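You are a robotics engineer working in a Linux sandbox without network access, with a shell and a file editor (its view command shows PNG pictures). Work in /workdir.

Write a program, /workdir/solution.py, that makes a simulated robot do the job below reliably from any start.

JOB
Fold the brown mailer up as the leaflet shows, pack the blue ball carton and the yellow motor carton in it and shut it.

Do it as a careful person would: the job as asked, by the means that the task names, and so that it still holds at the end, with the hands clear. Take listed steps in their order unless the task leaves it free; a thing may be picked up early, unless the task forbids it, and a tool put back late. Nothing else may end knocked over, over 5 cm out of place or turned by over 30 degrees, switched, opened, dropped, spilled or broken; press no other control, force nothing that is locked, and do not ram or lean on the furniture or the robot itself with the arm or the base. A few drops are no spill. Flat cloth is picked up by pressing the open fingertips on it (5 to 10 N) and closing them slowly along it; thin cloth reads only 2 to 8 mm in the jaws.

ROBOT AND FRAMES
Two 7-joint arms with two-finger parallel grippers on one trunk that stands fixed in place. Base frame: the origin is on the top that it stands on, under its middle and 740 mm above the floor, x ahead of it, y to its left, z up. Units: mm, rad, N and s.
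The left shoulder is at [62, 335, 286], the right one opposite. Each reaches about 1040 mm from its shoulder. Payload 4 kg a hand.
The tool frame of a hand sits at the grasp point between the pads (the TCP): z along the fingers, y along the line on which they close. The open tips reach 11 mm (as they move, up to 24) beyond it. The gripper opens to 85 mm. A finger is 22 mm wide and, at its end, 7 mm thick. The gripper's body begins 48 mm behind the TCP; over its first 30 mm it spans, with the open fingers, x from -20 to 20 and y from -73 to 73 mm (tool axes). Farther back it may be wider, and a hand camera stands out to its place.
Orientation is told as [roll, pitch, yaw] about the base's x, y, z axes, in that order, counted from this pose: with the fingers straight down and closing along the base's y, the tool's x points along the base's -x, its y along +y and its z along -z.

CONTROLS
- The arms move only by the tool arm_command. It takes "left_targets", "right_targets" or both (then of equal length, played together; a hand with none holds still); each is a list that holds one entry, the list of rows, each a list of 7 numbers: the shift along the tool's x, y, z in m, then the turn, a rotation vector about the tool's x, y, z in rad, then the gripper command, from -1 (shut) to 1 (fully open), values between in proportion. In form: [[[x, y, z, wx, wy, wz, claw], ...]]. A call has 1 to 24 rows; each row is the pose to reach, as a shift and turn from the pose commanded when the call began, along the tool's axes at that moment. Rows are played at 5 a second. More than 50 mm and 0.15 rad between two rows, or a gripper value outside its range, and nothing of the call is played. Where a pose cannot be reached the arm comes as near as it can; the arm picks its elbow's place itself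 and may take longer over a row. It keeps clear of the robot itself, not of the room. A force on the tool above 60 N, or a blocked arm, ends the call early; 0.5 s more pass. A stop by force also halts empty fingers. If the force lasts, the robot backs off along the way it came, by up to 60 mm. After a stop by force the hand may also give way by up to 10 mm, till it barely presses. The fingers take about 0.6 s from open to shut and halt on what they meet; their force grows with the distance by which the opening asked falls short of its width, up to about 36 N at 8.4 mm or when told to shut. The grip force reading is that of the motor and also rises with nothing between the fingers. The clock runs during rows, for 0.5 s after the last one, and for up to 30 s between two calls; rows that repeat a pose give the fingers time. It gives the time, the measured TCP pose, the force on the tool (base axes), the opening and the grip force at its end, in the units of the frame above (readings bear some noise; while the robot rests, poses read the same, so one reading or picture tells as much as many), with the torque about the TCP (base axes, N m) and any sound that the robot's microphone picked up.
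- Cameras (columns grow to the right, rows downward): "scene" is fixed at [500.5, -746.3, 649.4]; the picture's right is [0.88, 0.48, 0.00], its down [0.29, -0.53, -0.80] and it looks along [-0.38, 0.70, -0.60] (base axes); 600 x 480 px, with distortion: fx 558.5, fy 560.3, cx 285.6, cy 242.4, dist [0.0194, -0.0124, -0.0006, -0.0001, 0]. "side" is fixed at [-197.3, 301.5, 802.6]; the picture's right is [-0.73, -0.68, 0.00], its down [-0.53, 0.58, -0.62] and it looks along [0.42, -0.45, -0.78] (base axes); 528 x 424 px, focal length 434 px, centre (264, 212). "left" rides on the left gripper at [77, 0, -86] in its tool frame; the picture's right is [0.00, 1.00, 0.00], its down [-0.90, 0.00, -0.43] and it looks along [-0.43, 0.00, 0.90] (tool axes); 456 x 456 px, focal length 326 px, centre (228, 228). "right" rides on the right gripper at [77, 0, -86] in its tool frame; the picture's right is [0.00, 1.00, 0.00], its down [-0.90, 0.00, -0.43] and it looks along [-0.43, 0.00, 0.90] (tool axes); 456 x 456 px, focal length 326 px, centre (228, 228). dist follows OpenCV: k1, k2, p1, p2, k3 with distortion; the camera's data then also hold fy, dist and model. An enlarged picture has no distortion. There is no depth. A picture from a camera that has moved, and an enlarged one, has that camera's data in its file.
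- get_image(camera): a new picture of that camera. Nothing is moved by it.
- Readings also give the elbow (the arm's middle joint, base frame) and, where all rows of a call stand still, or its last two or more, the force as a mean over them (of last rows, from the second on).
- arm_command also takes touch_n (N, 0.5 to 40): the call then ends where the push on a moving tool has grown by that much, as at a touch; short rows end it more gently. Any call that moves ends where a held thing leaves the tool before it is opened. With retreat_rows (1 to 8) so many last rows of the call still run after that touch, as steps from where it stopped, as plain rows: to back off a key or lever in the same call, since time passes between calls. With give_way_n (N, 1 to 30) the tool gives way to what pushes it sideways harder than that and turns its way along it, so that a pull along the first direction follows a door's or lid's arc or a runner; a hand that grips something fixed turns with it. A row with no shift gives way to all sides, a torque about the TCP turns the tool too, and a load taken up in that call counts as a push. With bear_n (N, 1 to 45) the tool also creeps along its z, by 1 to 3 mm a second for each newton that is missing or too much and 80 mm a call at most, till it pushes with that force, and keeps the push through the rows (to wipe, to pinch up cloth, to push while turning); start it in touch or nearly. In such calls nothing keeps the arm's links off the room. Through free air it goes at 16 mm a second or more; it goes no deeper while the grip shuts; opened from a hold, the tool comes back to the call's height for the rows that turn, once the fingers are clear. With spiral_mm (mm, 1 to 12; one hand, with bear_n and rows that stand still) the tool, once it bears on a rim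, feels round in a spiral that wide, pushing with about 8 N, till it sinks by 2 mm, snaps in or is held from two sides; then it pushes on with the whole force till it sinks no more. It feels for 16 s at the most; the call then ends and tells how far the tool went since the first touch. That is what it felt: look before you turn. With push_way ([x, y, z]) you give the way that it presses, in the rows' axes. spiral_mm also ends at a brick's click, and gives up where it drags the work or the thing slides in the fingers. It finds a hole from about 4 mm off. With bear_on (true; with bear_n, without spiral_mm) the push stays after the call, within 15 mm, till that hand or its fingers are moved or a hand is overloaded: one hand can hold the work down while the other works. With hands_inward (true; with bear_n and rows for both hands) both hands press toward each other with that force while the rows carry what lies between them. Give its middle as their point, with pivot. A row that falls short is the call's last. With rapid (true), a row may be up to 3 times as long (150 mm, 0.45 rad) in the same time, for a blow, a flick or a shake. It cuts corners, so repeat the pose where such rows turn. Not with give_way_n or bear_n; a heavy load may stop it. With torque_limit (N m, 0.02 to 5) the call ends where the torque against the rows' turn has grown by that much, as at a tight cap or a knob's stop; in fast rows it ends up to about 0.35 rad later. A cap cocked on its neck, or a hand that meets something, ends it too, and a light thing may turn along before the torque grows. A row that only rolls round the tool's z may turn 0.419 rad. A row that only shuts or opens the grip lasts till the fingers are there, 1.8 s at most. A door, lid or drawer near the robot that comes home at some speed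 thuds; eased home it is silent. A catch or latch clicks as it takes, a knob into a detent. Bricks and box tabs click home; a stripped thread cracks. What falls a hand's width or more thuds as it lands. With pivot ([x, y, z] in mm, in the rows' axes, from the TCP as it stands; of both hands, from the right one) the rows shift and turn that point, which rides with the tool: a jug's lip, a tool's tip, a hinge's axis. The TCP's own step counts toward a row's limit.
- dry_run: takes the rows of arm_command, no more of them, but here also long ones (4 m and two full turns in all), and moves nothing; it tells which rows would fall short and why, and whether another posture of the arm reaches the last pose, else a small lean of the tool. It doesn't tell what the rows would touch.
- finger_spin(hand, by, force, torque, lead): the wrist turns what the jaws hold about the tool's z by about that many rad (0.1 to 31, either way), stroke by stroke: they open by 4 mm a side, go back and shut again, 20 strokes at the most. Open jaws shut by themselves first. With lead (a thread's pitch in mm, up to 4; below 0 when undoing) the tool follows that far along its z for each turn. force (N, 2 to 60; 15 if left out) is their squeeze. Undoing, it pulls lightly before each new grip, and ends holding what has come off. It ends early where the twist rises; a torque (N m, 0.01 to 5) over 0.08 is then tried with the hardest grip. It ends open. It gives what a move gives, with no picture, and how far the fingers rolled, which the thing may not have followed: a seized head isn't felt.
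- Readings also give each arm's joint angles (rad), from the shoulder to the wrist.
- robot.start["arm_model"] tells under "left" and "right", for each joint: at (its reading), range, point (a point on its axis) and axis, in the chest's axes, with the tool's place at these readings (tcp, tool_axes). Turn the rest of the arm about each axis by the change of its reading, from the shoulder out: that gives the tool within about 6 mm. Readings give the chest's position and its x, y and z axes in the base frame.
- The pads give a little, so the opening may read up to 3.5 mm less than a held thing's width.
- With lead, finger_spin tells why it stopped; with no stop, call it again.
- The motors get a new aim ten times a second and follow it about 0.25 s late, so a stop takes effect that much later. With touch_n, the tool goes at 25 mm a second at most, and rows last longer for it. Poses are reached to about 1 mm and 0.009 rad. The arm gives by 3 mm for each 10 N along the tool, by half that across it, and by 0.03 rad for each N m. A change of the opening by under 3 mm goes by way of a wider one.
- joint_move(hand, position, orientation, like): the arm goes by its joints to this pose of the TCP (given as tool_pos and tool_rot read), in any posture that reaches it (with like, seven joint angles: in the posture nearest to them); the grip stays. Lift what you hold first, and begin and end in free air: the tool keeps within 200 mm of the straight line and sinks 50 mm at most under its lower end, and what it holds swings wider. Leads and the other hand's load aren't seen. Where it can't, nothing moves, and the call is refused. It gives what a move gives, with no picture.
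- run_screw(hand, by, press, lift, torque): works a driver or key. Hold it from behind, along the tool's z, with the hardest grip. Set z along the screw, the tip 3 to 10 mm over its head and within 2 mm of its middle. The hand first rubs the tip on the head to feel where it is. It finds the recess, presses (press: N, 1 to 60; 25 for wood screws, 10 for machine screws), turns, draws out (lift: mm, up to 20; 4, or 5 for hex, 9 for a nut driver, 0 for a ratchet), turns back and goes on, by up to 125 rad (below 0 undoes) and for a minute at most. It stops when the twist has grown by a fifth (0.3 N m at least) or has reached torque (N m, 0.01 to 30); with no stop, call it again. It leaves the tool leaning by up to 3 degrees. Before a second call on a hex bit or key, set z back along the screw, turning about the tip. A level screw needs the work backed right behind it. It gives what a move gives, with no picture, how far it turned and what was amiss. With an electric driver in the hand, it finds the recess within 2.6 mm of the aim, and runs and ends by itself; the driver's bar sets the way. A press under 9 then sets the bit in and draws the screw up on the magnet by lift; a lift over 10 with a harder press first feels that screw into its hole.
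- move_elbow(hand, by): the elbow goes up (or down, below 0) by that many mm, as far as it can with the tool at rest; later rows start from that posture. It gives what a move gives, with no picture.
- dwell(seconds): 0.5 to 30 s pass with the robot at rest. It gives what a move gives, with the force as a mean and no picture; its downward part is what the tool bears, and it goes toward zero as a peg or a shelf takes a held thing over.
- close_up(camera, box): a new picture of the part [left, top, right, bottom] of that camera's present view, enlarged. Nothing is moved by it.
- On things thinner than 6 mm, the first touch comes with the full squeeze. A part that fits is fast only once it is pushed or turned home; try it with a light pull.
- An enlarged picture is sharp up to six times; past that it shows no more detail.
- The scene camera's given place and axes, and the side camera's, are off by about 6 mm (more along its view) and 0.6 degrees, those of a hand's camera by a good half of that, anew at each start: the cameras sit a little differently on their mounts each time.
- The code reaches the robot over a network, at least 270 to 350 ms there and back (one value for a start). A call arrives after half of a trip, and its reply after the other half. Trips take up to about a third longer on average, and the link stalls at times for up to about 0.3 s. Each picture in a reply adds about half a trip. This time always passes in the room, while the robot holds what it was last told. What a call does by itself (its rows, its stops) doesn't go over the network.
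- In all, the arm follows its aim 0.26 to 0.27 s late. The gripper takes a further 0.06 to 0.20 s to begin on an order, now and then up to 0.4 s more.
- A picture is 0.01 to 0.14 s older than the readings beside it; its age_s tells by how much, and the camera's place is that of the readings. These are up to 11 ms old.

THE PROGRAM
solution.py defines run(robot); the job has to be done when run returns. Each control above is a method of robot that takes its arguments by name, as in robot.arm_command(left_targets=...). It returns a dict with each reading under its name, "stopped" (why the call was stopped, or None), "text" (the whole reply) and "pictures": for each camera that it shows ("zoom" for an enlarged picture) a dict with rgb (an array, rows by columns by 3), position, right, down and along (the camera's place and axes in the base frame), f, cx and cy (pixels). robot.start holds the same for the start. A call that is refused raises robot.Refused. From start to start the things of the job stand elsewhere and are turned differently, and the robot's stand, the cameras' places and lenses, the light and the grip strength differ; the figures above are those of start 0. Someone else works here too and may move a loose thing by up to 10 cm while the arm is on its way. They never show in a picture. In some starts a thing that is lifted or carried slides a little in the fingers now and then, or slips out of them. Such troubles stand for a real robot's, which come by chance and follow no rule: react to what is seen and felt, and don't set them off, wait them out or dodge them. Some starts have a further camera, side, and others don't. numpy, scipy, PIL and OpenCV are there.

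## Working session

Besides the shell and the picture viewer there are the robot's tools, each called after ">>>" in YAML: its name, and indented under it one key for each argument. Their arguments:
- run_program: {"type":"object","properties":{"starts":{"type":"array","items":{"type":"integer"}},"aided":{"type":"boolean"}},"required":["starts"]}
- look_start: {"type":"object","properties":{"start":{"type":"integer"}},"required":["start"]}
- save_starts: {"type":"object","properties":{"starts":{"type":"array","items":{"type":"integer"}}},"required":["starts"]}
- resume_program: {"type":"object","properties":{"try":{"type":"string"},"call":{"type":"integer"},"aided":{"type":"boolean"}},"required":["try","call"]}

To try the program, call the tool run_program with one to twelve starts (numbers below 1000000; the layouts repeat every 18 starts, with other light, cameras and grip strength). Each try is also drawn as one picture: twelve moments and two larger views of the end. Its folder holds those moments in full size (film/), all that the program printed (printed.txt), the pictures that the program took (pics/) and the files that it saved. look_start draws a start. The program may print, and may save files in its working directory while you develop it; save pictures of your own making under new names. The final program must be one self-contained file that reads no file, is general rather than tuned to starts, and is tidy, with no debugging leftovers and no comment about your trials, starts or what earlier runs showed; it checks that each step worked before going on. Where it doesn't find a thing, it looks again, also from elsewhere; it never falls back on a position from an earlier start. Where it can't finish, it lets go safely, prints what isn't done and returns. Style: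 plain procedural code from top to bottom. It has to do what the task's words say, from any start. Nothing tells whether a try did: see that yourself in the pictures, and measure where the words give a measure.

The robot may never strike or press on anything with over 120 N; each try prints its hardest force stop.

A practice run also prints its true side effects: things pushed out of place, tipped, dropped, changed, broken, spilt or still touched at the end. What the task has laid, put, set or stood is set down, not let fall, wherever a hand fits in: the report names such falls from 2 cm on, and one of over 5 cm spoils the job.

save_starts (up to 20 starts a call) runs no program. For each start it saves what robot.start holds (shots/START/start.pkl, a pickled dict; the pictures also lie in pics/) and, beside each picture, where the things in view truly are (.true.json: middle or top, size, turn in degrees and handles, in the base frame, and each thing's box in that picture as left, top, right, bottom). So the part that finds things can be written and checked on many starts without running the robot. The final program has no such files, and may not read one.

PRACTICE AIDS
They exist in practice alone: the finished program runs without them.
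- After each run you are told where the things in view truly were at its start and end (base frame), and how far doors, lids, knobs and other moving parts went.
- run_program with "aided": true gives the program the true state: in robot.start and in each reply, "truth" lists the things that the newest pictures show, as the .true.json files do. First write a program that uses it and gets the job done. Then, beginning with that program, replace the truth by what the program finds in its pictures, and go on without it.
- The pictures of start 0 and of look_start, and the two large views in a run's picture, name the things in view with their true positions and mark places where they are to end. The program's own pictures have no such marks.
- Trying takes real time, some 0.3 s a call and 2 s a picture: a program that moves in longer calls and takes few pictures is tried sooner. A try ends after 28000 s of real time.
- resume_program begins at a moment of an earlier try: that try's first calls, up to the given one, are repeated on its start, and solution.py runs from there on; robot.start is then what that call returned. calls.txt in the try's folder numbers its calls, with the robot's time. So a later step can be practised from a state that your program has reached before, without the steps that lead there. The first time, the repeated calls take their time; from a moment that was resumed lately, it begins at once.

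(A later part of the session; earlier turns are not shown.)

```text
truly, at the start (base frame, mm): brown mailer middle [218.0, -203.0, 2.0], turned 96.0 degrees; blue ball carton middle [115.0, 135.0, 13.0], turned -2.0 degrees; brown mailer inside top [214.0, -203.0, 3.0], turned 96.0 degrees; yellow motor carton middle [112.0, 211.0, 14.0], turned 7.0 degrees; brown mailer right front ear middle [290.0, -81.0, 2.0], turned to -0.0 degrees (shut 90.0, open 0.0); brown mailer right inner wall middle [200.0, -13.0, 2.0], turned to -0.0 degrees (shut 90.0, open 0.0); brown mailer right wall top middle [203.0, -46.0, 2.0], turned to -0.0 degrees (shut 90.0, open 0.0); brown mailer right outer wall middle [206.0, -79.0, 2.0], turned to 0.0 degrees (shut 90.0, open 0.0); brown mailer front wall middle [302.0, -194.0, 2.0], turned to -0.0 degrees (shut 90.0, open 0.0); brown mailer left front ear middle [312.0, -308.0, 2.0], turned to -0.0 degrees (shut 90.0, open 0.0); brown mailer right back ear middle [125.0, -98.0, 2.0], turned to 0.0 degrees (shut 90.0, open 0.0); brown mailer left inner wall middle [237.0, -393.0, 2.0], turned to -0.0 degrees (shut 90.0, open 0.0); order tray middle [114.0, 173.0, 5.0], turned 3.0 degrees; brown mailer left wall top middle [234.0, -360.0, 2.0], turned to -0.0 degrees (shut 90.0, open 0.0); brown mailer left outer wall middle [231.0, -326.0, 2.0], turned to 0.0 degrees (shut 90.0, open 0.0); brown mailer back wall middle [134.0, -211.0, 2.0], turned to -0.0 degrees (shut 90.0, open 0.0)
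truly, at the end (base frame, mm): brown mailer left wall top middle [335.0, -148.0, 63.0], turned to 87.2 degrees (shut 90.0, open 0.0); brown mailer left lid wing middle [323.0, -147.0, 38.0], turned to 98.7 degrees (shut 90.0, open 0.0); brown mailer left outer wall middle [338.0, -148.0, 32.0], turned to 89.5 degrees (shut 90.0, open 0.0); brown mailer left inner wall middle [331.0, -147.0, 33.0], turned to 92.1 degrees (shut 90.0, open 0.0); brown mailer lid middle [245.0, -137.0, 60.0], turned to 91.3 degrees (shut 90.0, open 0.0); brown mailer back wall middle [239.0, -189.0, 32.0], turned to 91.3 degrees (shut 90.0, open 0.0); brown mailer right wall top middle [156.0, -125.0, 63.0], turned to 89.7 degrees (shut 90.0, open 0.0); brown mailer front wall middle [252.0, -82.0, 32.0], turned to 89.1 degrees (shut 90.0, open 0.0); brown mailer tuck flap middle [251.0, -85.0, 31.0], turned to 88.3 degrees (shut 90.0, open 0.0); brown mailer right inner wall middle [159.0, -126.0, 33.0], turned to 89.7 degrees (shut 90.0, open 0.0); brown mailer right outer wall middle [152.0, -125.0, 32.0], turned to 89.5 degrees (shut 90.0, open 0.0)
truly, parts that move: brown mailer right front ear turns from 90 (shut) to 0 (open) degrees: -0 at the start, -16.1 to 141.3 on the way, 89.5 at the end; brown mailer right inner wall turns from 90 (shut) to 0 (open) degrees: -0 at the start, -0 to 109.5 on the way, 89.7 at the end; brown mailer right wall top turns from 90 (shut) to 0 (open) degrees: -0 at the start, -0 to 92.5 on the way, 89.7 at the end; brown mailer right outer wall turns from 90 (shut) to 0 (open) degrees: 0 at the start, -0.2 to 90 on the way, 89.5 at the end; brown mailer front wall turns from 90 (shut) to 0 (open) degrees: -0 at the start, -0 to 142.3 on the way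, 89.1 at the end; brown mailer left front ear turns from 90 (shut) to 0 (open) degrees: -0 at the start, -16.1 to 143.1 on the way, 89.5 at the end; brown mailer right back ear turns from 90 (shut) to 0 (open) degrees: 0 at the start, -33.7 to 151.7 on the way, 89.4 at the end; brown mailer left inner wall turns from 90 (shut) to 0 (open) degrees: -0 at the start, -0 to 101.7 on the way, 92.1 at the end
#35 t74 survey; #59 t144 raise_front; #99 t239 raise_back; #126 t297 fold_ears; #162 t369 fold_ears; #207 t479 roll_side; #247 t576 roll_side; #275 t634 pack; #318 t725 pack; #358 t811 fold_wing; #399 t892 fold_wing; #460 t1017 shut_lid; The mailer is folded, packed and shut.

start 33: the program ran to its end; ended at 242 s after 93 calls; force stops 0; side effects: none; picture: runs/039_start33/film.png
truly, at the start (base frame, mm): brown mailer middle [48.0, -158.0, 2.0], turned -92.0 degrees; blue ball carton middle [262.0, -527.0, 13.0], turned 5.0 degrees; brown mailer inside top [52.0, -158.0, 3.0], turned -92.0 degrees; yellow motor carton middle [249.0, -452.0, 14.0], turned 14.0 degrees; mailer leaflet middle [454.0, -242.0, 133.0], turned -92.0 degrees; order tray middle [256.0, -490.0, 5.0], turned 10.0 degrees; brown mailer tuck flap middle [294.0, -167.0, 2.0], turned to -0.0 degrees (shut 90.0, open 0.0); brown mailer left lid wing middle [219.0, -60.0, 2.0], turned to 0.0 degrees (shut 90.0, open 0.0); brown mailer lid middle [215.0, -164.0, 2.0], turned to -0.0 degrees (shut 90.0, open 0.0)
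truly, at the end (base frame, mm): brown mailer middle [-19.0, -193.0, 2.0], turned -90.0 degrees; blue ball carton middle [262.0, -527.0, 13.0], turned 5.0 degrees; brown mailer inside top [-15.0, -193.0, 3.0], turned -90.0 degrees; yellow motor carton middle [249.0, -452.0, 14.0], turned 14.0 degrees; order tray middle [256.0, -490.0, 5.0], turned 10.0 degrees; mailer leaflet middle [454.0, -242.0, 133.0], turned -92.0 degrees
truly, parts that move: brown mailer tuck flap turns from 90 (shut) to 0 (open) degrees: -0 at the start, -0 to -0 on the way, -0 at the end; brown mailer left lid wing turns from 90 (shut) to 0 (open) degrees: 0 at the start, 0 to 0 on the way, 0 at the end; brown mailer lid turns from 90 (shut) to 0 (open) degrees: -0 at the start, -0 to -0 on the way, -0 at the end; brown mailer back wall turns from 90 (shut) to 0 (open) degrees: -0 at the start, -0 to -0 on the way, 0 at the end; brown mailer right back ear turns from 90 (shut) to 0 (open) degrees: 0 at the start, 0 to 0 on the way, 0 at the end; brown mailer left back ear turns from 90 (shut) to 0 (open) degrees: 0 at the start, 0 to 0 on the way, 0 at the end; brown mailer right outer wall turns from 90 (shut) to 0 (open) degrees: 0 at the start, 0 to 0 on the way, 0 at the end; brown mailer left outer wall turns from 90 (shut) to 0 (open) degrees: 0 at the start, 0 to 0 on the way, 0 at the end
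#36 t74 survey; The left hand could not back off: the left hand did not get through
The hands could not stand clear: the left hand did not get through
Trying again, since the left hand did not get through.
The left hand could not back off: the left hand did not get through
Trying again, since the arms cannot reach the mailer as this step needs.
Trying again, since the arms cannot reach the mailer as this step needs.
Trying again, since the arms cannot reach the mailer as this step needs.
Stopped, since the arms cannot reach the mailer as this step needs. Not done: raising the front wall, raising the back wall, folding in the first two ears, folding in the other two ears, locking the first side wall, locking the other side wall, packing the blue carton, packing the yellow carton, folding the first wing, folding the other wing, shutting the lid.

start 35: the program ran to its end; ended at 1008 s after 457 calls; force stops 0; side effects: none; picture: runs/039_start35/film.png
truly, at the start (base frame, mm): brown mailer middle [297.0, -142.0, 2.0], turned 73.0 degrees; blue ball carton middle [191.0, 200.0, 13.0], turned -11.0 degrees; brown mailer inside top [293.0, -141.0, 3.0], turned 73.0 degrees; yellow motor carton middle [199.0, 275.0, 14.0], turned -2.0 degrees; brown mailer front wall middle [377.0, -167.0, 2.0], turned to -0.0 degrees (shut 90.0, open 0.0); brown mailer right front ear middle [410.0, -58.0, 2.0], turned to -0.0 degrees (shut 90.0, open 0.0); brown mailer left front ear middle [343.0, -275.0, 2.0], turned to -0.0 degrees (shut 90.0, open 0.0); brown mailer right outer wall middle [334.0, -24.0, 2.0], turned to 0.0 degrees (shut 90.0, open 0.0); brown mailer right inner wall middle [353.0, 40.0, 2.0], turned to -0.0 degrees (shut 90.0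, open 0.0); brown mailer right wall top middle [344.0, 9.0, 2.0], turned to -0.0 degrees (shut 90.0, open 0.0); brown mailer left outer wall middle [260.0, -261.0, 2.0], turned to 0.0 degrees (shut 90.0, open 0.0); brown mailer back wall middle [216.0, -117.0, 2.0], turned to -0.0 degrees (shut 90.0, open 0.0); brown mailer left wall top middle [250.0, -293.0, 2.0], turned to -0.0 degrees (shut 90.0, open 0.0); brown mailer right back ear middle [251.0, -9.0, 2.0], turned to 0.0 degrees (shut 90.0, open 0.0); brown mailer left inner wall middle [241.0, -325.0, 2.0], turned to -0.0 degrees (shut 90.0, open 0.0); brown mailer left back ear middle [184.0, -226.0, 2.0], turned to 0.0 degrees (shut 90.0, open 0.0)
truly, at the end (base frame, mm): brown mailer left wall top middle [381.0, -105.0, 63.0], turned to 87.9 degrees (shut 90.0, open 0.0); brown mailer back wall middle [288.0, -154.0, 32.0], turned to 91.3 degrees (shut 90.0, open 0.0); brown mailer lid middle [291.0, -101.0, 60.0], turned to 91.3 degrees (shut 90.0, open 0.0); brown mailer front wall middle [294.0, -46.0, 32.0], turned to 89.1 degrees (shut 90.0, open 0.0); brown mailer tuck flap middle [294.0, -49.0, 31.0], turned to 88.3 degrees (shut 90.0, open 0.0); brown mailer left lid wing middle [369.0, -105.0, 38.0], turned to 98.9 degrees (shut 90.0, open 0.0); brown mailer left inner wall middle [377.0, -105.0, 33.0], turned to 91.4 degrees (shut 90.0, open 0.0); brown mailer left outer wall middle [384.0, -105.0, 32.0], turned to 89.5 degrees (shut 90.0, open 0.0); brown mailer right wall top middle [201.0, -95.0, 63.0], turned to 89.3 degrees (shut 90.0, open 0.0); brown mailer right lid wing middle [212.0, -97.0, 38.0], turned to 97.4 degrees (shut 90.0, open 0.0); brown mailer right inner wall middle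 [205.0, -96.0, 33.0], turned to 90.0 degrees (shut 90.0, open 0.0); brown mailer right outer wall middle [197.0, -95.0, 32.0], turned to 89.5 degrees (shut 90.0, open 0.0); order tray middle [195.0, 237.0, 5.0], turned -6.0 degrees
truly, parts that move: brown mailer front wall turns from 90 (shut) to 0 (open) degrees: -0 at the start, -0 to 139.9 on the way, 89.1 at the end; brown mailer right front ear turns from 90 (shut) to 0 (open) degrees: -0 at the start, -10.4 to 145 on the way, 89.5 at the end; brown mailer left front ear turns from 90 (shut) to 0 (open) degrees: -0 at the start, -10.4 to 145.1 on the way, 89.5 at the end; brown mailer right outer wall turns from 90 (shut) to 0 (open) degrees: 0 at the start, -0.1 to 90.4 on the way, 89.5 at the end; brown mailer right inner wall turns from 90 (shut) to 0 (open) degrees: -0 at the start, -0 to 103 on the way, 90 at the end; brown mailer right wall top turns from 90 (shut) to 0 (open) degrees: -0 at the start, -0 to 98.8 on the way, 89.3 at the end; brown mailer left outer wall turns from 90 (shut) to 0 (open) degrees: 0 at the start, -0.1 to 90.2 on the way, 89.5 at the end; brown mailer back wall turns from 90 (shut) to 0 (open) degrees: -0 at the start, -0.7 to 161.6 on the way, 91.3 at the end
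#36 t66 survey; #61 t141 raise_front; Trying again, since the right hand did not get through.
#112 t254 raise_back; #141 t326 fold_ears; #172 t404 fold_ears; #222 t510 roll_side; #260 t592 roll_side; #285 t644 pack; #312 t697 pack; #355 t786 fold_wing; #396 t872 fold_wing; #455 t996 shut_lid; The mailer is folded, packed and shut.
```

```bash
cd /workdir; cat dev/sec.sh; grep -n "back_off" runs/039_start31/log.txt | head -2; sh dev/sec.sh runs/039_start31 70 92 260
```

```text
#!/bin/sh
# sec.sh RUNDIR FROM TO [COLS] [DROP-REGEX] : compact log between call numbers; folds that did not change are left out
python3 - "$@" <<'P'
import sys,re
run,a,b=sys.argv[1],int(sys.argv[2]),int(sys.argv[3]); cols=int(sys.argv[4]) if len(sys.argv)>4 else 190; drop=sys.argv[5] if len(sys.argv)>5 else None
n=0; last={}
for l in open(f'/workdir/runs/{run}/log.txt'):
    l=l.rstrip()
    if l.startswith('#'): n=int(l.split()[0][1:])
    if not a<=n<=b: continue
    l=re.sub(r' q\[[^]]*\]','',l).replace('arm_c ','').replace('np.float64',''); l=re.sub(' +',' ',l).replace('[ ','[')
    l=re.sub(r'^(#\d+) \d+/\d+ ',r'\1 ',l); l=re.sub(r'stopped in row (\d+) \([a-z ]+\): the force on the tool changed.{0,32}',r'TOUCH\1',l)
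    if drop and re.search(drop,l): continue
    if l.startswith(('#','==')):
        now=dict(re.findall(r' ([+\-a-z]+)=(-?\d+)',l)); now.pop('rt',None); m=re.search(r' @\S+',l); now['@']=m and m.group(0)
        l=re.sub(r' ([+\-a-z]+)=(-?\d+)',lambda m:'' if last.get(m.group(1))==m.group(2) else m.group(0),l)
        if m and last.get('@')==now['@']: l=l.replace(now['@'],'')
        if m: last=now
        l=re.sub(r'^(#\d+ (?:joint |dwell |move_ )?)\S*?([a-z_]+>?[a-z_]*) ([lr] tip)',r'\1\2 \3',l)
        l=re.sub(r' F\[([^]]*)\]',lambda m:'' if max(abs(float(x)) for x in m.group(1).split())<2 else m.group(0),l)
    print(l[:cols])
P
66:!! back_off Blocked('the left hand did not get through')
67:#84 233/188 arm_c back_off>back_off>set_grip l tip[ 52 -51  28] F[-0.1 -0.6 -0.1] w18.8 q[ 1.9  0.8  0.7  2.  -0.9  0.2 -3.1] front=82 @208,-231,140  Traceback (most recent call last):
  File "<stdin>", line 4, in <module>
FileNotFoundError: [Errno 2] No such file or directory: '/workdir/runs/runs/039_start31/log.txt'
```

```bash
cd /workdir; grep -n "back_off" runs/039_start33/log.txt | head -2; sed -n '/== survey/,$p' runs/039_start33/log.txt | cut -c1-260 | head -60
```

```text
55:!! back_off Blocked('the left hand did not get through')
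56:#72 211/182 arm_c back_off>back_off l tip[  6  27 203] F[ 0.  -0.4 -0.1] w80.1 q[ 1.4  0.5 -0.   1.6 -0.5  1.  -1.6] front=82 @-19,-193,-90  ['left hand out of reach, approached as far as the arm can: row 1 (row 1: the arm would meet the other arm; short by 9.0 mm and 0.0 rad)']
== survey rt=77  @48,-158,-92
  choose 1 0.1s [  48.7 -158.5  -91.9] side 0 margin -33 score -608 {'hold': 'left', 'work': 'right'} {'work': (-30, 0), 'hold': (0, 1)} {'work': 0.0, 'hold': 0.0}
  choose 361 0.8s [ -59.3 -206.5  -91.9] side 0 margin 33 score -1 {'hold': 'left', 'work': 'right'} {'work': (-30, -30), 'hold': (50, 1)} {'work': 0.0, 'hold': 0.0}
  choose 1 0.1s [  48.7 -158.5  -91.9] side 0 margin 45 score 35 {'work': 'left'} {'work': (120, 1)} {'work': 0.0}
#37 86/91 joint park>travel>swing_to r tip[ 83 304 329] F[-0.7  0.7  0.1] w85.3 q[ 0.4 -0.   0.1  1.8  0.   1.4 -0. ]  @48,-158,-92  
#38 94/104 joint enter>approach>swing_to l tip[-10  21 291] F[-0.2  0.1  0.8] w85.4 q[ 1.2  0.3  0.   1.6 -0.6  1.2 -1.5]  @48,-158,-92  
  look002 ['sc', 'si', 'le', 'ri'] 312/316 doubt 0.5 0.1s [ 0.6 -0.9 -0. ] {}
#43 101/108 arm_c drag>enter>approach l tip[-8 14 19] F[ 0.3  0.2 -0.2] w0.0 q[ 1.1  0.8 -0.2  1.9 -0.8  0.5 -1. ]  @48,-158,-92  
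#44 103/110 arm_c arrange_flat>drag>touch_card l tip[-7 14  8] F[-0.   1.3  0.4] w0.0 q[ 1.1  0.8 -0.2  1.9 -0.9  0.5 -0.9]  @48,-158,-92 stopped in row 7 (left hand): the force on the tool changed by as much as was asked; the c 
#45 114/115 arm_c arrange_flat>drag>press l tip[ 46 -90   8] F[-0.3  3.1  6.6] w0.0 q[ 1.3  0.8 -0.2  1.8 -0.9  0.4 -1.1]  @-19,-192,-90  
#46 116/116 arm_c arrange_flat>drag>let_go l tip[ 45 -92  55] F[-0.5 -0.2 -0.6] w0.0 q[ 1.4  0.7 -0.1  1.8 -0.8  0.5 -1.2]  @-20,-192,-90  
#47 118/118 arm_c drag>let_go>rise l tip[ 44 -90 275] F[ 0.3 -0.6 -0.6] w0.0 q[ 1.5  0.4  0.   1.5 -0.6  1.1 -1.7]  @-20,-192,-90  
  look003 ['sc', 'si', 'le', 'ri'] 316/322 doubt 0.5 0.1s [ 0.9 -0.8 -0.2] {}
  choose 1 0.1s [ -19.1 -192.8  -90.2] side 0 margin 10 score 4 {'hold': 'left', 'work': 'right'} {'work': (-30, 0), 'hold': (25, 1)} {'work': 0.0, 'hold': 0.0}
#52 126/125 joint park>travel>swing_to r tip[433 378 329] F[ 0.1 -0.1 -0.4] w85.3 q[-0.8  0.3  0.   1.4 -0.   1.4  0. ]  @-20,-192,-90  
#53 127/126 joint enter>approach>swing_to l tip[  6  23 279] F[-0.6 -0.3 -0.7] w0.0 q[ 1.4  0.4 -0.   1.4 -0.4  1.2 -1.7]  @-20,-192,-90  
  look004 ['sc', 'si', 'le'] 262/265 doubt 0.7 0.1s [ 0.9 -0.8 -0.1] {}
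#57 133/130 arm_c raise_front>enter>approach l tip[ 3 27 17] F[ 0.5 -0.8 -0.4] w79.5 q[ 1.3  0.8 -0.2  1.8 -0.6  0.5 -1.3]  @-20,-192,-90  
#58 135/133 arm_c raise_front>bear_down>touch_card l tip[ 4 28  8] F[-0.   0.5  0.1] w80.0 q[ 1.3  0.8 -0.2  1.8 -0.6  0.5 -1.3]  @-20,-192,-90 stopped in row 8 (left hand): the force on the tool changed by as much as was asked; the c 
#59 137/135 arm_c raise_front>bear_down>press l tip[ 6 28  7] F[-5.  -1.8 30.6] w86.7 q[ 1.3  0.9 -0.2  1.7 -0.6  0.5 -1.3]  @-20,-192,-90  
#60 153/144 joint enter>approach>swing_to r tip[ -30 -135  289] F[-0.4  0.6  0.5] w85.3 q[ 2.3 -0.1 -0.2  1.9 -0.   1.3  0.7]  @-20,-193,-90  
#61 159/148 arm_c raise_front>enter>approach r tip[ -28 -133    9] F[-0.3 -0.6 -0.5] w0.0 q[ 2.4  0.5 -0.1  2.4  0.2  0.2  0.4]  @-20,-193,-90  
#62 169/154 arm_c raise_front r tip[ -31 -117   30] F[  3.7 -12.9   1.6] w0.0 q[ 2.3  0.4 -0.1  2.5  0.2  0.2  0.5] front=30 @-19,-193,-91  
#63 174/157 arm_c raise_front r tip[-31 -87  53] F[-1.8 -4.5  0.2] w0.0 q[ 2.2  0.3 -0.2  2.5  0.2  0.3  0.6] front=69 @-19,-193,-91  
#64 183/162 arm_c raise_front r tip[ -29 -110   10] F[-0.5  0.6 -0.2] w0.0 q[2.7 0.8 0.  2.  0.3 0.9 0.2] front=33 @-19,-193,-91  
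#65 190/166 arm_c raise_front r tip[-30 -25  28] F[-0.2 -4.7  8.1] w0.0 q[2.7 0.7 0.1 2.2 0.3 0.8 0.2] front=140 +fe=-9 -fe=-9 @-19,-193,-91  
#66 196/171 dwell raise_front>wait front=141 +fe=-13 -fe=-13 @-19,-193,-91  
#67 202/175 arm_c raise_front r tip[ -30 -109   43] F[ 0.7  0.7 -0.6] w0.0 q[2.7 0.7 0.  2.  0.3 1.  0.2] front=82 @-19,-193,-91  
#68 205/177 arm_c raise_front>rise r tip[ -29 -108  281] F[0.5 0.6 0.8] w0.0 q[2.7 0.3 0.  1.7 0.2 1.7 0.4] front=82 @-19,-193,-90  
#69 207/178 arm_c raise_front>let_go l tip[ 4 27 18] F[ 1.1 -0.3  3.3] w80.1 q[ 1.3  0.8 -0.2  1.8 -0.6  0.5 -1.3] front=82 @-19,-193,-90 stopped in row 3 (left hand): the held thing left the tool; the commanded pose is now the  
#70 208/179 arm_c raise_front>let_go l tip[ 5 28 54] F[ 0.1  0.  -0.6] w80.1 q[ 1.3  0.8 -0.1  1.7 -0.6  0.6 -1.4] front=82 @-19,-193,-90  
#71 209/181 arm_c raise_front>let_go>rise l tip[  6  27 202] F[ 0.4  0.4 -0.1] w80.1 q[ 1.4  0.5 -0.   1.6 -0.5  1.  -1.6] front=82 @-19,-193,-90  ['left hand out of reach, approached as far as the arm can: row 4 (row 4: the arm would meet the other arm; short
!! back_off Blocked('the left hand did not get through')
#72 211/182 arm_c back_off>back_off l tip[  6  27 203] F[ 0.  -0.4 -0.1] w80.1 q[ 1.4  0.5 -0.   1.6 -0.5  1.  -1.6] front=82 @-19,-193,-90  ['left hand out of reach, approached as far as the arm can: row 1 (row 1: the arm would meet the other arm; short by 9.
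#73 212/183 arm_c park>travel>rise l tip[  6  27 203] F[-0.3 -0.2  0.6] w80.1 q[ 1.4  0.5 -0.   1.6 -0.5  1.  -1.6] front=82 @-19,-193,-90  ['left hand out of reach, approached as far as the arm can: row 1 (row 1: the arm would meet the other arm; short by 44.
  look005 ['sc', 'si', 'le', 'ri'] 298/302 doubt 0.5 2.5s [ 1.8 -0.8 -0.5] {}
#78 220/189 arm_c look>go_and_see>rise l tip[  5  25 203] F[-0.6 -0.  -0.3] w80.1 q[ 1.4  0.5 -0.   1.6 -0.5  1.  -1.6] front=82 @-19,-193,-90  ['left hand out of reach, approached as far as the arm can: row 1 (row 1: the arm would meet the other arm; short by
#79 221/190 arm_c look>go_and_see>rise l tip[  5  25 203] F[-0.   0.4  0. ] w80.1 q[ 1.4  0.5 -0.   1.6 -0.5  1.  -1.6] front=82 @-19,-193,-90  ['left hand out of reach, approached as far as the arm can: row 1 (row 1: the arm would meet the other arm; short by
#80 222/191 arm_c look>go_and_see>rise l tip[  5  25 203] F[-0.4  0.4 -0.2] w80.1 q[ 1.4  0.5 -0.   1.6 -0.5  1.  -1.6] front=82 @-19,-193,-90  ['left hand out of reach, approached as far as the arm can: row 1 (row 1: the arm would meet the other arm; short by
  look006 ['sc', 'si', 'le', 'ri'] 298/302 doubt 0.5 2.5s [ 1.8 -0.8 -0.5] {}
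#81 228/194 arm_c look>go_and_see>rise l tip[  5  25 203] F[ 0.4 -0.3  0.3] w80.1 q[ 1.4  0.5 -0.   1.6 -0.5  1.  -1.6] front=82 @-19,-193,-90  ['left hand out of reach, approached as far as the arm can: row 1 (row 1: the arm would meet the other arm; short by
#82 230/195 arm_c look>go_and_see>rise l tip[  5  25 203] F[-0.3  0.6 -0.5] w80.1 q[ 1.4  0.5 -0.   1.6 -0.5  1.  -1.6] front=82 @-19,-193,-90  ['left hand out of reach, approached as far as the arm can: row 1 (row 1: the arm would meet the other arm; short by
#83 231/196 arm_c look>go_and_see>rise l tip[  5  25 203] F[ 0.2  0.8 -0.4] w80.1 q[ 1.4  0.5 -0.   1.6 -0.5  1.  -1.6] front=82 @-19,-193,-90  ['left hand out of reach, approached as far as the arm can: row 1 (row 1: the arm would meet the other arm; short by
  look007 ['sc', 'si', 'le', 'ri'] 298/302 doubt 0.5 2.3s [ 1.8 -0.8 -0.5] {}
  choose 1 0.1s [ -17.2 -193.8  -90.5] side 0 margin -31 score -554 {'hold': 'left', 'work': 'right'} {'work': (-30, 0), 'hold': (25, 1)} {'work': 0.0, 'hold': 0.0}
  choose 1 0.1s [ -17.2 -193.8  -90.5] side 0 margin -31 score -554 {'hold': 'left', 'work': 'right'} {'work': (-30, 0), 'hold': (25, 1)} {'work': 0.0, 'hold': 0.0}
  choose 1 0.1s [ -17.2 -193.8  -90.5] side 0 margin -31 score -554 {'hold': 'left', 'work': 'right'} {'work': (-30, 0), 'hold': (25, 1)} {'work': 0.0, 'hold': 0.0}
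!! back_off Failed('the arms cannot reach the mailer as this step needs')
#84 247/207 arm_c back_off>back_off l tip[  0  34 223] F[-0.2  0.6 -0.4] w80.1 q[ 1.4  0.5 -0.   1.6 -0.5  1.  -1.6] front=82 @-19,-193,-90  ['left hand out of reach, approached as far as the arm can: row 3 (row 3: the arm would meet the other arm; short by 7.
#85 248/208 arm_c park>travel>rise l tip[  0  34 222] F[-0.4 -0.2  0.3] w80.1 q[ 1.4  0.5 -0.   1.6 -0.5  1.  -1.6] front=82 @-19,-193,-90  ['left hand out of reach, approached as far as the arm can: row 1 (row 1: the arm would meet the other arm; short by 33.
#86 252/214 joint park>travel>swing_to l tip[-376  334  328] F[ 0.5 -1.1 -0.4] w80.1 q[ 0.7 -0.   0.1  1.8  0.   1.4 -0. ] front=82 @-19,-193,-90  
#87 258/223 joint park>travel>swing_to r tip[343 444 315] F[-0.2 -0.7  0. ] w0.0 q[-0.5  0.3  0.   1.4 -0.   1.4  0. ] front=82 @-19,-193,-90  
  look008 ['sc', 'si'] 175/176 doubt 1.5 1.2s [ 1.7 -0.6 -0.4] {}
  choose 1 0.1s [ -17.3 -193.6  -90.4] side 0 margin -31 score -555 {'hold': 'left', 'work': 'right'} {'work': (-30, 0), 'hold': (25, 1)} {'work': 0.0, 'hold': 0.0}
  choose 1 0.1s [ -17.3 -193.6  -90.4] side 0 margin -31 score -555 {'hold': 'left', 'work': 'right'} {'work': (-30, 0), 'hold': (25, 1)} {'work': 0.0, 'hold': 0.0}
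  choose 1 0.1s [ -17.3 -193.6  -90.4] side 0 margin -31 score -555 {'hold': 'left', 'work': 'right'} {'work': (-30, 0), 'hold': (25, 1)} {'work': 0.0, 'hold': 0.0}
!! back_off Failed('the arms cannot reach the mailer as this step needs')
  look009 ['sc', 'si'] 175/176 doubt 1.5 1.2s [ 1.7 -0.6 -0.4] {}
  choose 1 0.1s [ -17.3 -193.6  -90.4] side 0 margin -31 score -556 {'hold': 'left', 'work': 'right'} {'work': (-30, 0), 'hold': (25, 1)} {'work': 0.0, 'hold': 0.0}
  choose 1 0.1s [ -17.3 -193.6  -90.4] side 0 margin -31 score -556 {'hold': 'left', 'work': 'right'} {'work': (-30, 0), 'hold': (25, 1)} {'work': 0.0, 'hold': 0.0}
```

```bash
cd /workdir; sed -n '/== raise_front/,$p' runs/039_start31/log.txt | cut -c1-400 | sed 's/left hand out of reach, approached as far as the arm can/OOR/' | head -22; echo; grep -B7 -A3 "!! back_off Bl" runs/039_start35/log.txt | cut -c1-400| sed 's/hand out of reach, approached as far as the arm can/OOR/'
```

```text
== raise_front rt=193 front=82 @212,-144,46
  choose 1 0.1s [ 210.7 -143.6   45.6] side -1 margin -57 score -1360 {'work': 'left', 'hold': 'right', 'hold_side': 'right'} {'work': 0, 'hold': (48, 24, 1), 'hold_side': (30, 0)} {'work': 0.0, 'hold': 0.0, 'hold_side': 20.0}
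  choose 2722 4.2s [ 270.7 -113.6  195.6] side 1 margin 39 score 19 {'work': 'right', 'hold': 'left', 'hold_side': 'left'} {'work': 0, 'hold': (48, 24, 1), 'hold_side': (30, 0)} {'work': 0.0, 'hold': 0.0, 'hold_side': 0.0}
#72 204/167 joint park>travel>swing_to r tip[  20 -175  316] F[-0.1  0.2 -0.5] w0.0 q[ 0.1 -0.  -0.2  1.8 -0.   1.4  0. ] front=82 @212,-144,46  
#73 207/170 joint take_hold>approach>swing_to l tip[ 53 -60 289] F[-0.2  0.4  0.2] w80.8 q[ 0.9  0.5  0.   1.3 -0.4  1.3 -1.6] front=82 @212,-144,46  
  look006 ['sc', 'si', 'le', 'ri'] 333/335 doubt 0.5 0.1s [-1.2 -0.  -0.4] {}
#78 213/175 arm_c slide>take_hold>approach l tip[ 48 -58  80] F[-0.4 -0.3  0.8] w44.8 q[ 0.8  0.7 -0.   1.6 -0.5  0.8 -1.3] front=82 @212,-144,46  
#79 215/178 arm_c arrange_folded>slide>take_hold l tip[ 48 -58  28] F[ 0.6 -0.1  0.7] w44.8 q[ 0.8  0.8 -0.1  1.7 -0.6  0.7 -1.2] front=82 @212,-144,46  
#80 218/180 arm_c arrange_folded>slide>take_hold l tip[ 46 -54  27] F[-0.6 -0.7  1.9] w2.8 q[ 0.8  0.8 -0.1  1.7 -0.6  0.7 -1.2] front=90 @212,-142,46  
#81 226/184 arm_c arrange>arrange_folded>slide l tip[-10 -15  28] F[-0.3 -1.  -0.3] w2.8 q[ 1.9  0.8  0.8  2.  -1.2  0.3 -2.7] front=89 @209,-232,136  
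#82 229/185 move_ arrange_folded>slide>raise_elbow l tip[ 47 -54  28] F[ 0.5 -0.8 -0.5] w2.8 q[ 1.8  0.7  0.6  2.  -0.9  0.2 -3. ] front=89 @209,-232,136 tilt1  ['OOR: row 1']
#83 231/186 arm_c arrange>arrange_folded>slide l tip[ 52 -51  28] F[ 0.2 -0.6 -0.7] w2.8 q[ 1.9  0.8  0.7  2.  -0.9  0.2 -3.1] front=89 @208,-231,140 tilt1  ["OOR: row 1 (row 1: the arm would meet the robot's body; short by 5.0 mm and 0.052 rad)"]
!! back_off Blocked('the left hand did not get through')
#84 233/188 arm_c back_off>back_off>set_grip l tip[ 52 -51  28] F[-0.1 -0.6 -0.1] w18.8 q[ 1.9  0.8  0.7  2.  -0.9  0.2 -3.1] front=82 @208,-231,140  
#85 234/189 arm_c back_off>back_off l tip[ 57 -50  37] F[-0.7 -0.1 -0.7] w18.8 q[ 2.   0.8  0.7  2.  -0.9  0.3 -3.1] front=82 @208,-231,140  ["OOR: row 2 (row 2: the arm would meet the robot's body; short by 10.0 mm and 0.0 rad)"]
#86 235/190 arm_c park>travel>rise l tip[ 56 -51  37] F[-0.2 -0.4 -0.2] w18.8 q[ 2.   0.8  0.7  2.  -0.9  0.3 -3.1] front=82 @208,-231,140  ["OOR: row 1 (row 1: the arm would meet the robot's body; short by 40.0 mm and 0.0 rad)"]
  look007 ['sc', 'si', 'le', 'ri'] 301/310 doubt 0.5 2.2s [-1.6 -0.8 -0.3] {}
  choose 1 0.2s [ 206.4 -231.8  139.7] side -1 margin -128 score -5219 {'work': 'right', 'hold': 'left', 'hold_side': 'left'} {'work': 25, 'hold': (30, 0, -1), 'hold_side': (30, -90)} {'work': 0.0, 'hold': 0.0, 'hold_side': 0.0}
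  choose 2757 2.1s [ 266.4 -111.8  199.7] side 1 margin 41 score 22 {'work': 'right', 'hold': 'left', 'hold_side': 'left'} {'work': 0, 'hold': (48, 24, 1), 'hold_side': (0, 0)} {'work': 0.0, 'hold': 0.0, 'hold_side': 20.0}
#91 250/199 arm_c take_hold>approach>rise l tip[ 48 -56  37] F[ 0.8 -0.1  0.6] w18.8 q[ 2.   0.8  0.7  2.  -0.9  0.3 -3.1] front=82 @208,-231,140  ["OOR: row 1 (row 1: the arm would meet the robot's body; short by 40.0 mm and 0.0 rad)"]
!! back_off Blocked('the left hand did not get through')
#92 251/200 arm_c back_off>back_off l tip[ 48 -56  37] F[-0.5 -0.2  0.9] w18.8 q[ 2.   0.8  0.7  2.  -0.9  0.3 -3.1] front=82 @208,-231,140  ["OOR: row 1 (row 1: the arm would meet the robot's body; short by 11.0 mm and 0.0 rad)"]

== raise_front rt=164 front=81 @296,-142,73
  choose 1 0.2s [ 296.9 -142.2   73. ] side -1 margin -75 score -2080 {'work': 'right', 'hold': 'left', 'hold_side': 'left'} {'work': 0, 'hold': (48, 24, 1), 'hold_side': (0, 0)} {'work': 0.0, 'hold': 0.0, 'hold_side': 0.0}
  choose 4926 4.7s [ 266.9 -172.2  328. ] side -1 margin 41 score 21 {'work': 'left', 'hold': 'right', 'hold_side': 'right'} {'work': 0, 'hold': (48, 24, 1), 'hold_side': (0, 0)} {'work': -20.0, 'hold': 0.0, 'hold_side': 0.0}
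#62 180/155 joint park>travel>swing_to l tip[ 271 -116  460] F[0.3 0.2 0.6] w0.0 q[ 2.2  0.2  2.   1.5 -0.4  1.1  0.4] front=81 @296,-142,73  
#63 183/158 joint take_hold>approach>swing_to r tip[ 53 -59 288] F[-0.1 -0.3 -0.1] w80.2 q[ 0.8  0.5 -0.   1.4  0.2  1.7  0.5] front=81 @296,-142,73  
  look004 ['sc', 'si', 'le', 'ri'] 398/406 doubt 0.6 0.1s [1.2 0.5 0.1] {}
#68 187/161 arm_c slide>take_hold>approach r tip[ 49 -59 256] F[ 0.3 -0.  -0.3] w44.1 q[ 0.8  0.5 -0.   1.4  0.2  1.6  0.5] front=81 @296,-142,73  ['right OOR: row 2 (row 2: the arm would meet the other arm; short by 16.0 mm and 0.0 rad)']
!! back_off Blocked('the right hand did not get through')
#69 189/163 joint park>travel>swing_to l tip[ 400 -130  461] F[0.7 0.3 0.9] w0.0 q[ 1.9  0.2  2.   1.5 -0.4  1.1  0.4] front=81 @296,-142,73  
#70 192/166 joint park>travel>swing_to r tip[-127 -230  318] F[-0.3  0.1  0.1] w44.1 q[ 0.   0.3  0.   1.4 -0.   1.4  0. ] front=81 @296,-142,73  
  look005 ['sc', 'si', 'ri'] 321/326 doubt 0.6 1.5s [ 0.8  0.2 -0.1] {}
```

```bash
cd /workdir; grep -B8 -A6 "!! back_off Bl" runs/039_start29/log.txt | cut -c1-330| sed 's/hand out of reach, approached as far as the arm can/OOR/'; echo; grep -m1 -B16 -A5 "!! back_off Bl" runs/039_start30/log.txt | cut -c1-330| sed 's/hand out of reach, approached as far as the arm can/OOR/; s/front=.*@/@/'; grep room runs/039_start30/log.txt
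```

```text
#125 388/279 arm_c raise_back r tip[-46 -55  34] F[-2.  -1.3  4.5] w3.3 q[ 1.5  0.9  0.3  1.5 -0.   0.4 -0.7] front=90 back=2 lid=2 +o=3 @299,371,38 tilt6  
#126 393/282 arm_c raise_back>let_go>set_grip r tip[-48 -56  33] F[-0.7 -0.8  0.1] w30.0 q[ 1.5  0.9  0.3  1.5 -0.   0.4 -0.7] front=82 back=2 lid=2 @298,370,38 tilt5  
#127 395/284 arm_c raise_back>let_go r tip[-47 -55  79] F[ 0.2 -0.5  0.1] w30.0 q[ 1.5  0.8  0.3  1.5 -0.   0.5 -0.7] front=82 back=2 lid=2 @298,370,38 tilt5  
#128 397/286 arm_c raise_back>let_go>rise r tip[-47 -56 282] F[ 0.6  0.1 -0.9] w30.0 q[ 1.5  0.6  0.3  1.1  0.   1.  -0.7] front=82 back=2 lid=2 @298,370,38 tilt5  
#129 404/291 joint raise_back>approach>swing_to r tip[-147   -8  281] F[-0.7  0.  -0.2] w30.0 q[ 1.5  0.3  0.   1.7  0.4  0.5 -2.2] front=82 back=2 lid=2 @298,370,38 tilt5  
#130 408/294 arm_c raise_back>approach r tip[-146   -8   17] F[-0.2  0.3  0. ] w0.0 q[ 1.8  0.9  0.5  1.9  0.5 -0.3 -2.5] front=82 back=2 lid=2 @298,370,38 tilt5  
#131 411/296 arm_c raise_back>bear_down>touch_card r tip[-145   -6    7] F[-0.3 -0.3  1.3] w0.0 q[ 1.8  0.9  0.5  1.9  0.4 -0.3 -2.5] front=82 back=5 lid=4 @299,369,38 tilt2 stopped in row 8 (right hand): the force on the tool changed by as much as was asked; the  
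#132 413/297 arm_c raise_back>bear_down>press r tip[-146   -6    6] F[-0.5 -0.5  1.2] w0.0 q[ 1.8  0.9  0.5  1.9  0.4 -0.3 -2.5] front=82 back=5 lid=5 -o=2 @299,369,37 tilt3 stopped in row 2 (right hand): the arm was blocked (hand on something outside); the comman ['stops so far: 1']
!! back_off Blocked('the right hand did not get through (stopped in row 2 (right hand): the arm was blocked (hand on something outside); the commanded pose is now the measured one)')
#133 416/299 arm_c back_off>back_off l tip[ 50 289  48] F[0.4 0.6 0.1] w0.0 q[-1.7  0.9 -0.4  1.6  0.1  1.3 -0.5] front=82 @299,369,37  ['stops so far: 1']
#134 420/301 arm_c back_off>back_off>rise l tip[ 52 291 282] F[-0.8  0.6  0.8] w0.0 q[-1.7  0.6 -0.5  1.3 -0.1  1.8 -0.6] front=82 @299,369,37  ['stops so far: 1']
#135 422/303 arm_c back_off>back_off r tip[-172  -22   45] F[-0.3 -0.4  0.4] w0.0 q[ 1.9  0.8  0.5  2.   0.4 -0.3 -2.5] front=82 @299,369,37  ['stops so far: 1']
#136 424/305 arm_c back_off>back_off>rise r tip[-170  -22  283] F[ 0.1 -0.8 -0.5] w0.0 q[ 1.6  0.3  0.1  1.8  0.4  0.5 -2.2] front=82 @299,369,37  ['stops so far: 1']
  look013 ['sc', 'si', 'le', 'ri'] 289/386 doubt 0.4 1.8s [ 0.3 -1.6  0.1] {}
  choose 1 0.1s [299.3 367.4  37.1] side 1 margin -19 score -306 {'work': 'left', 'hold': 'right', 'hold_side': 'right'} {'work': 25, 'hold': (-48, -24, 1), 'hold_side': (30, 90)} {'work': 20.0, 'hold': 0.0, 'hold_side': 0.0}

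#268 920/622 joint find_carton>go_and_see>swing_to l tip[-350  100  322] F[ 0.2 -0.2 -0.3] w30.0 q[ 1.1  0.4 -0.1  1.3  0.1  1.8  0.3] @301,-351,-66  
  search blue look024 3 [226.4 158.8  49.5] 44/44 doubt 3.5 ([226.0, 159.0, 13.0], -128.0, 0)
  choose 1 0.0s [ 302.2 -352.1  -65.9] side 0 margin -49 score -1074 {'work': 'left'} {'work': 4} {'work': 0.0}
  choose 5521 0.4s [ 302.2 -352.1  234.1] side 0 margin 42 score 23 {'work': 'left'} {'work': 4} {'work': 0.0}
#270 927/628 joint take_hold>approach>swing_to l tip[-48 -54 278] F[ 0.1 -0.2  0.3] w30.0 q[ 1.3  0.6 -0.   1.1  0.1  1.  -0.2] @301,-351,-66  
  look025 ['sc', 'si', 'le', 'ri'] 327/337 doubt 0.4 0.1s [ 0.9 -1.   0.1] {'-t': '85/93', '-i': '95/86'}
#275 933/633 arm_c slide>take_hold>approach l tip[-48 -54  78] F[ 0.5  0.1 -0.1] w34.0 q[ 1.4  0.8  0.   1.4  0.1  0.5 -0.3] @301,-351,-66  
#276 936/636 arm_c arrange_folded>slide>take_hold l tip[-47 -55  28] F[0.5 0.3 0.4] w34.0 q[ 1.4  0.9  0.1  1.5  0.1  0.4 -0.3] @301,-351,-66  
#277 938/638 arm_c arrange_folded>slide>take_hold l tip[-47 -55  27] F[-0.4  0.3  1.6] w2.6 q[ 1.4  0.9  0.1  1.5  0.1  0.4 -0.3] @301,-351,-66  
#278 943/641 arm_c arrange>arrange_folded>slide l tip[-70  15  28] F[-0.5  0.6  0.4] w2.6 q[ 0.7  1.1 -0.8  1.3  0.4  0.8  0.9] @304,-351,-126  
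#279 945/642 arm_c arrange>arrange_folded>slide l tip[-46 -54  27] F[0.5 1.1 0.2] w2.6 q[ 0.7  1.1 -0.8  1.3  0.4  0.7  0.9] @303,-352,-126  
  look026 ['sc', 'si', 'ri'] 221/225 doubt 0.8 0.1s [ 0.3 -0.7  0.3] {'-t': '85/93', '-i': '95/86'}
#283 952/646 arm_c pack>let_go>set_grip l tip[-47 -55  28] F[ 0.3  0.5 -0.3] w30.2 q[ 0.7  1.1 -0.8  1.3  0.4  0.7  0.9] @303,-352,-126  
#284 953/647 arm_c pack>let_go l tip[-47 -55  78] F[0.3 0.6 0.2] w30.2 q[ 0.7  1.  -0.8  1.3  0.4  0.8  0.9] @303,-352,-126  
#285 955/649 arm_c pack>let_go>rise l tip[-48 -55 278] F[-0.8 -0.7 -0.4] w30.2 q[ 0.7  0.8 -0.8  0.9  0.3  1.3  0.9] @303,-352,-126  
#286 958/653 joint pick_up>travel>swing_to l tip[-341 -216  360] F[-0.4  1.1 -0.4] w30.2 q[-0.4  0.3 -1.1  1.5 -0.2  1.4  0. ] @303,-352,-126 stopped (left hand): the arm was blocked; the commanded pose is now the measured one ['the left upper arm l
!! back_off Blocked('the left arm was stopped on its way (stopped (left hand): the arm was blocked; the commanded pose is now the measured one)')
#287 965/661 joint park>travel>swing_to r tip[191 204 316] F[ 0.2  0.2 -0.8] w0.2 q[-0.8  0.3  0.   1.4  0.   1.4 -0. ] @303,-352,-126  ['stops so far: 1']
  look027 ['sc', 'si', 'ri'] 169/173 doubt 0.9 0.7s [ 0.1 -0.4  0.3] {'-t': '85/93', '-i': '95/86'}
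  search blue look028 3 [226.  157.9  47.8] 70/70 doubt 2.8 ([226.0, 159.0, 13.0], -128.0, 0)
  choose 1 0.0s [ 303.1 -352.4 -125.7] side 0 margin 0 score -56 {'work': 'left'} {'work': 4} {'work': 0.0}
  choose 5469 0.4s [ 273.1 -322.4  219.3] side 0 margin 41 score 24 {'work': 'left'} {'work': 4} {'work': 20.0}
  room [(0, 373), (90, 433), (-180, 403), (-90, 823)] 3 [(270.0, array([-37., 251., -46., 487.])), (25, array([ 350.,  230., -170.,  -50.]))] (array([ 0.6, -0.9, -0.4]), {})
```

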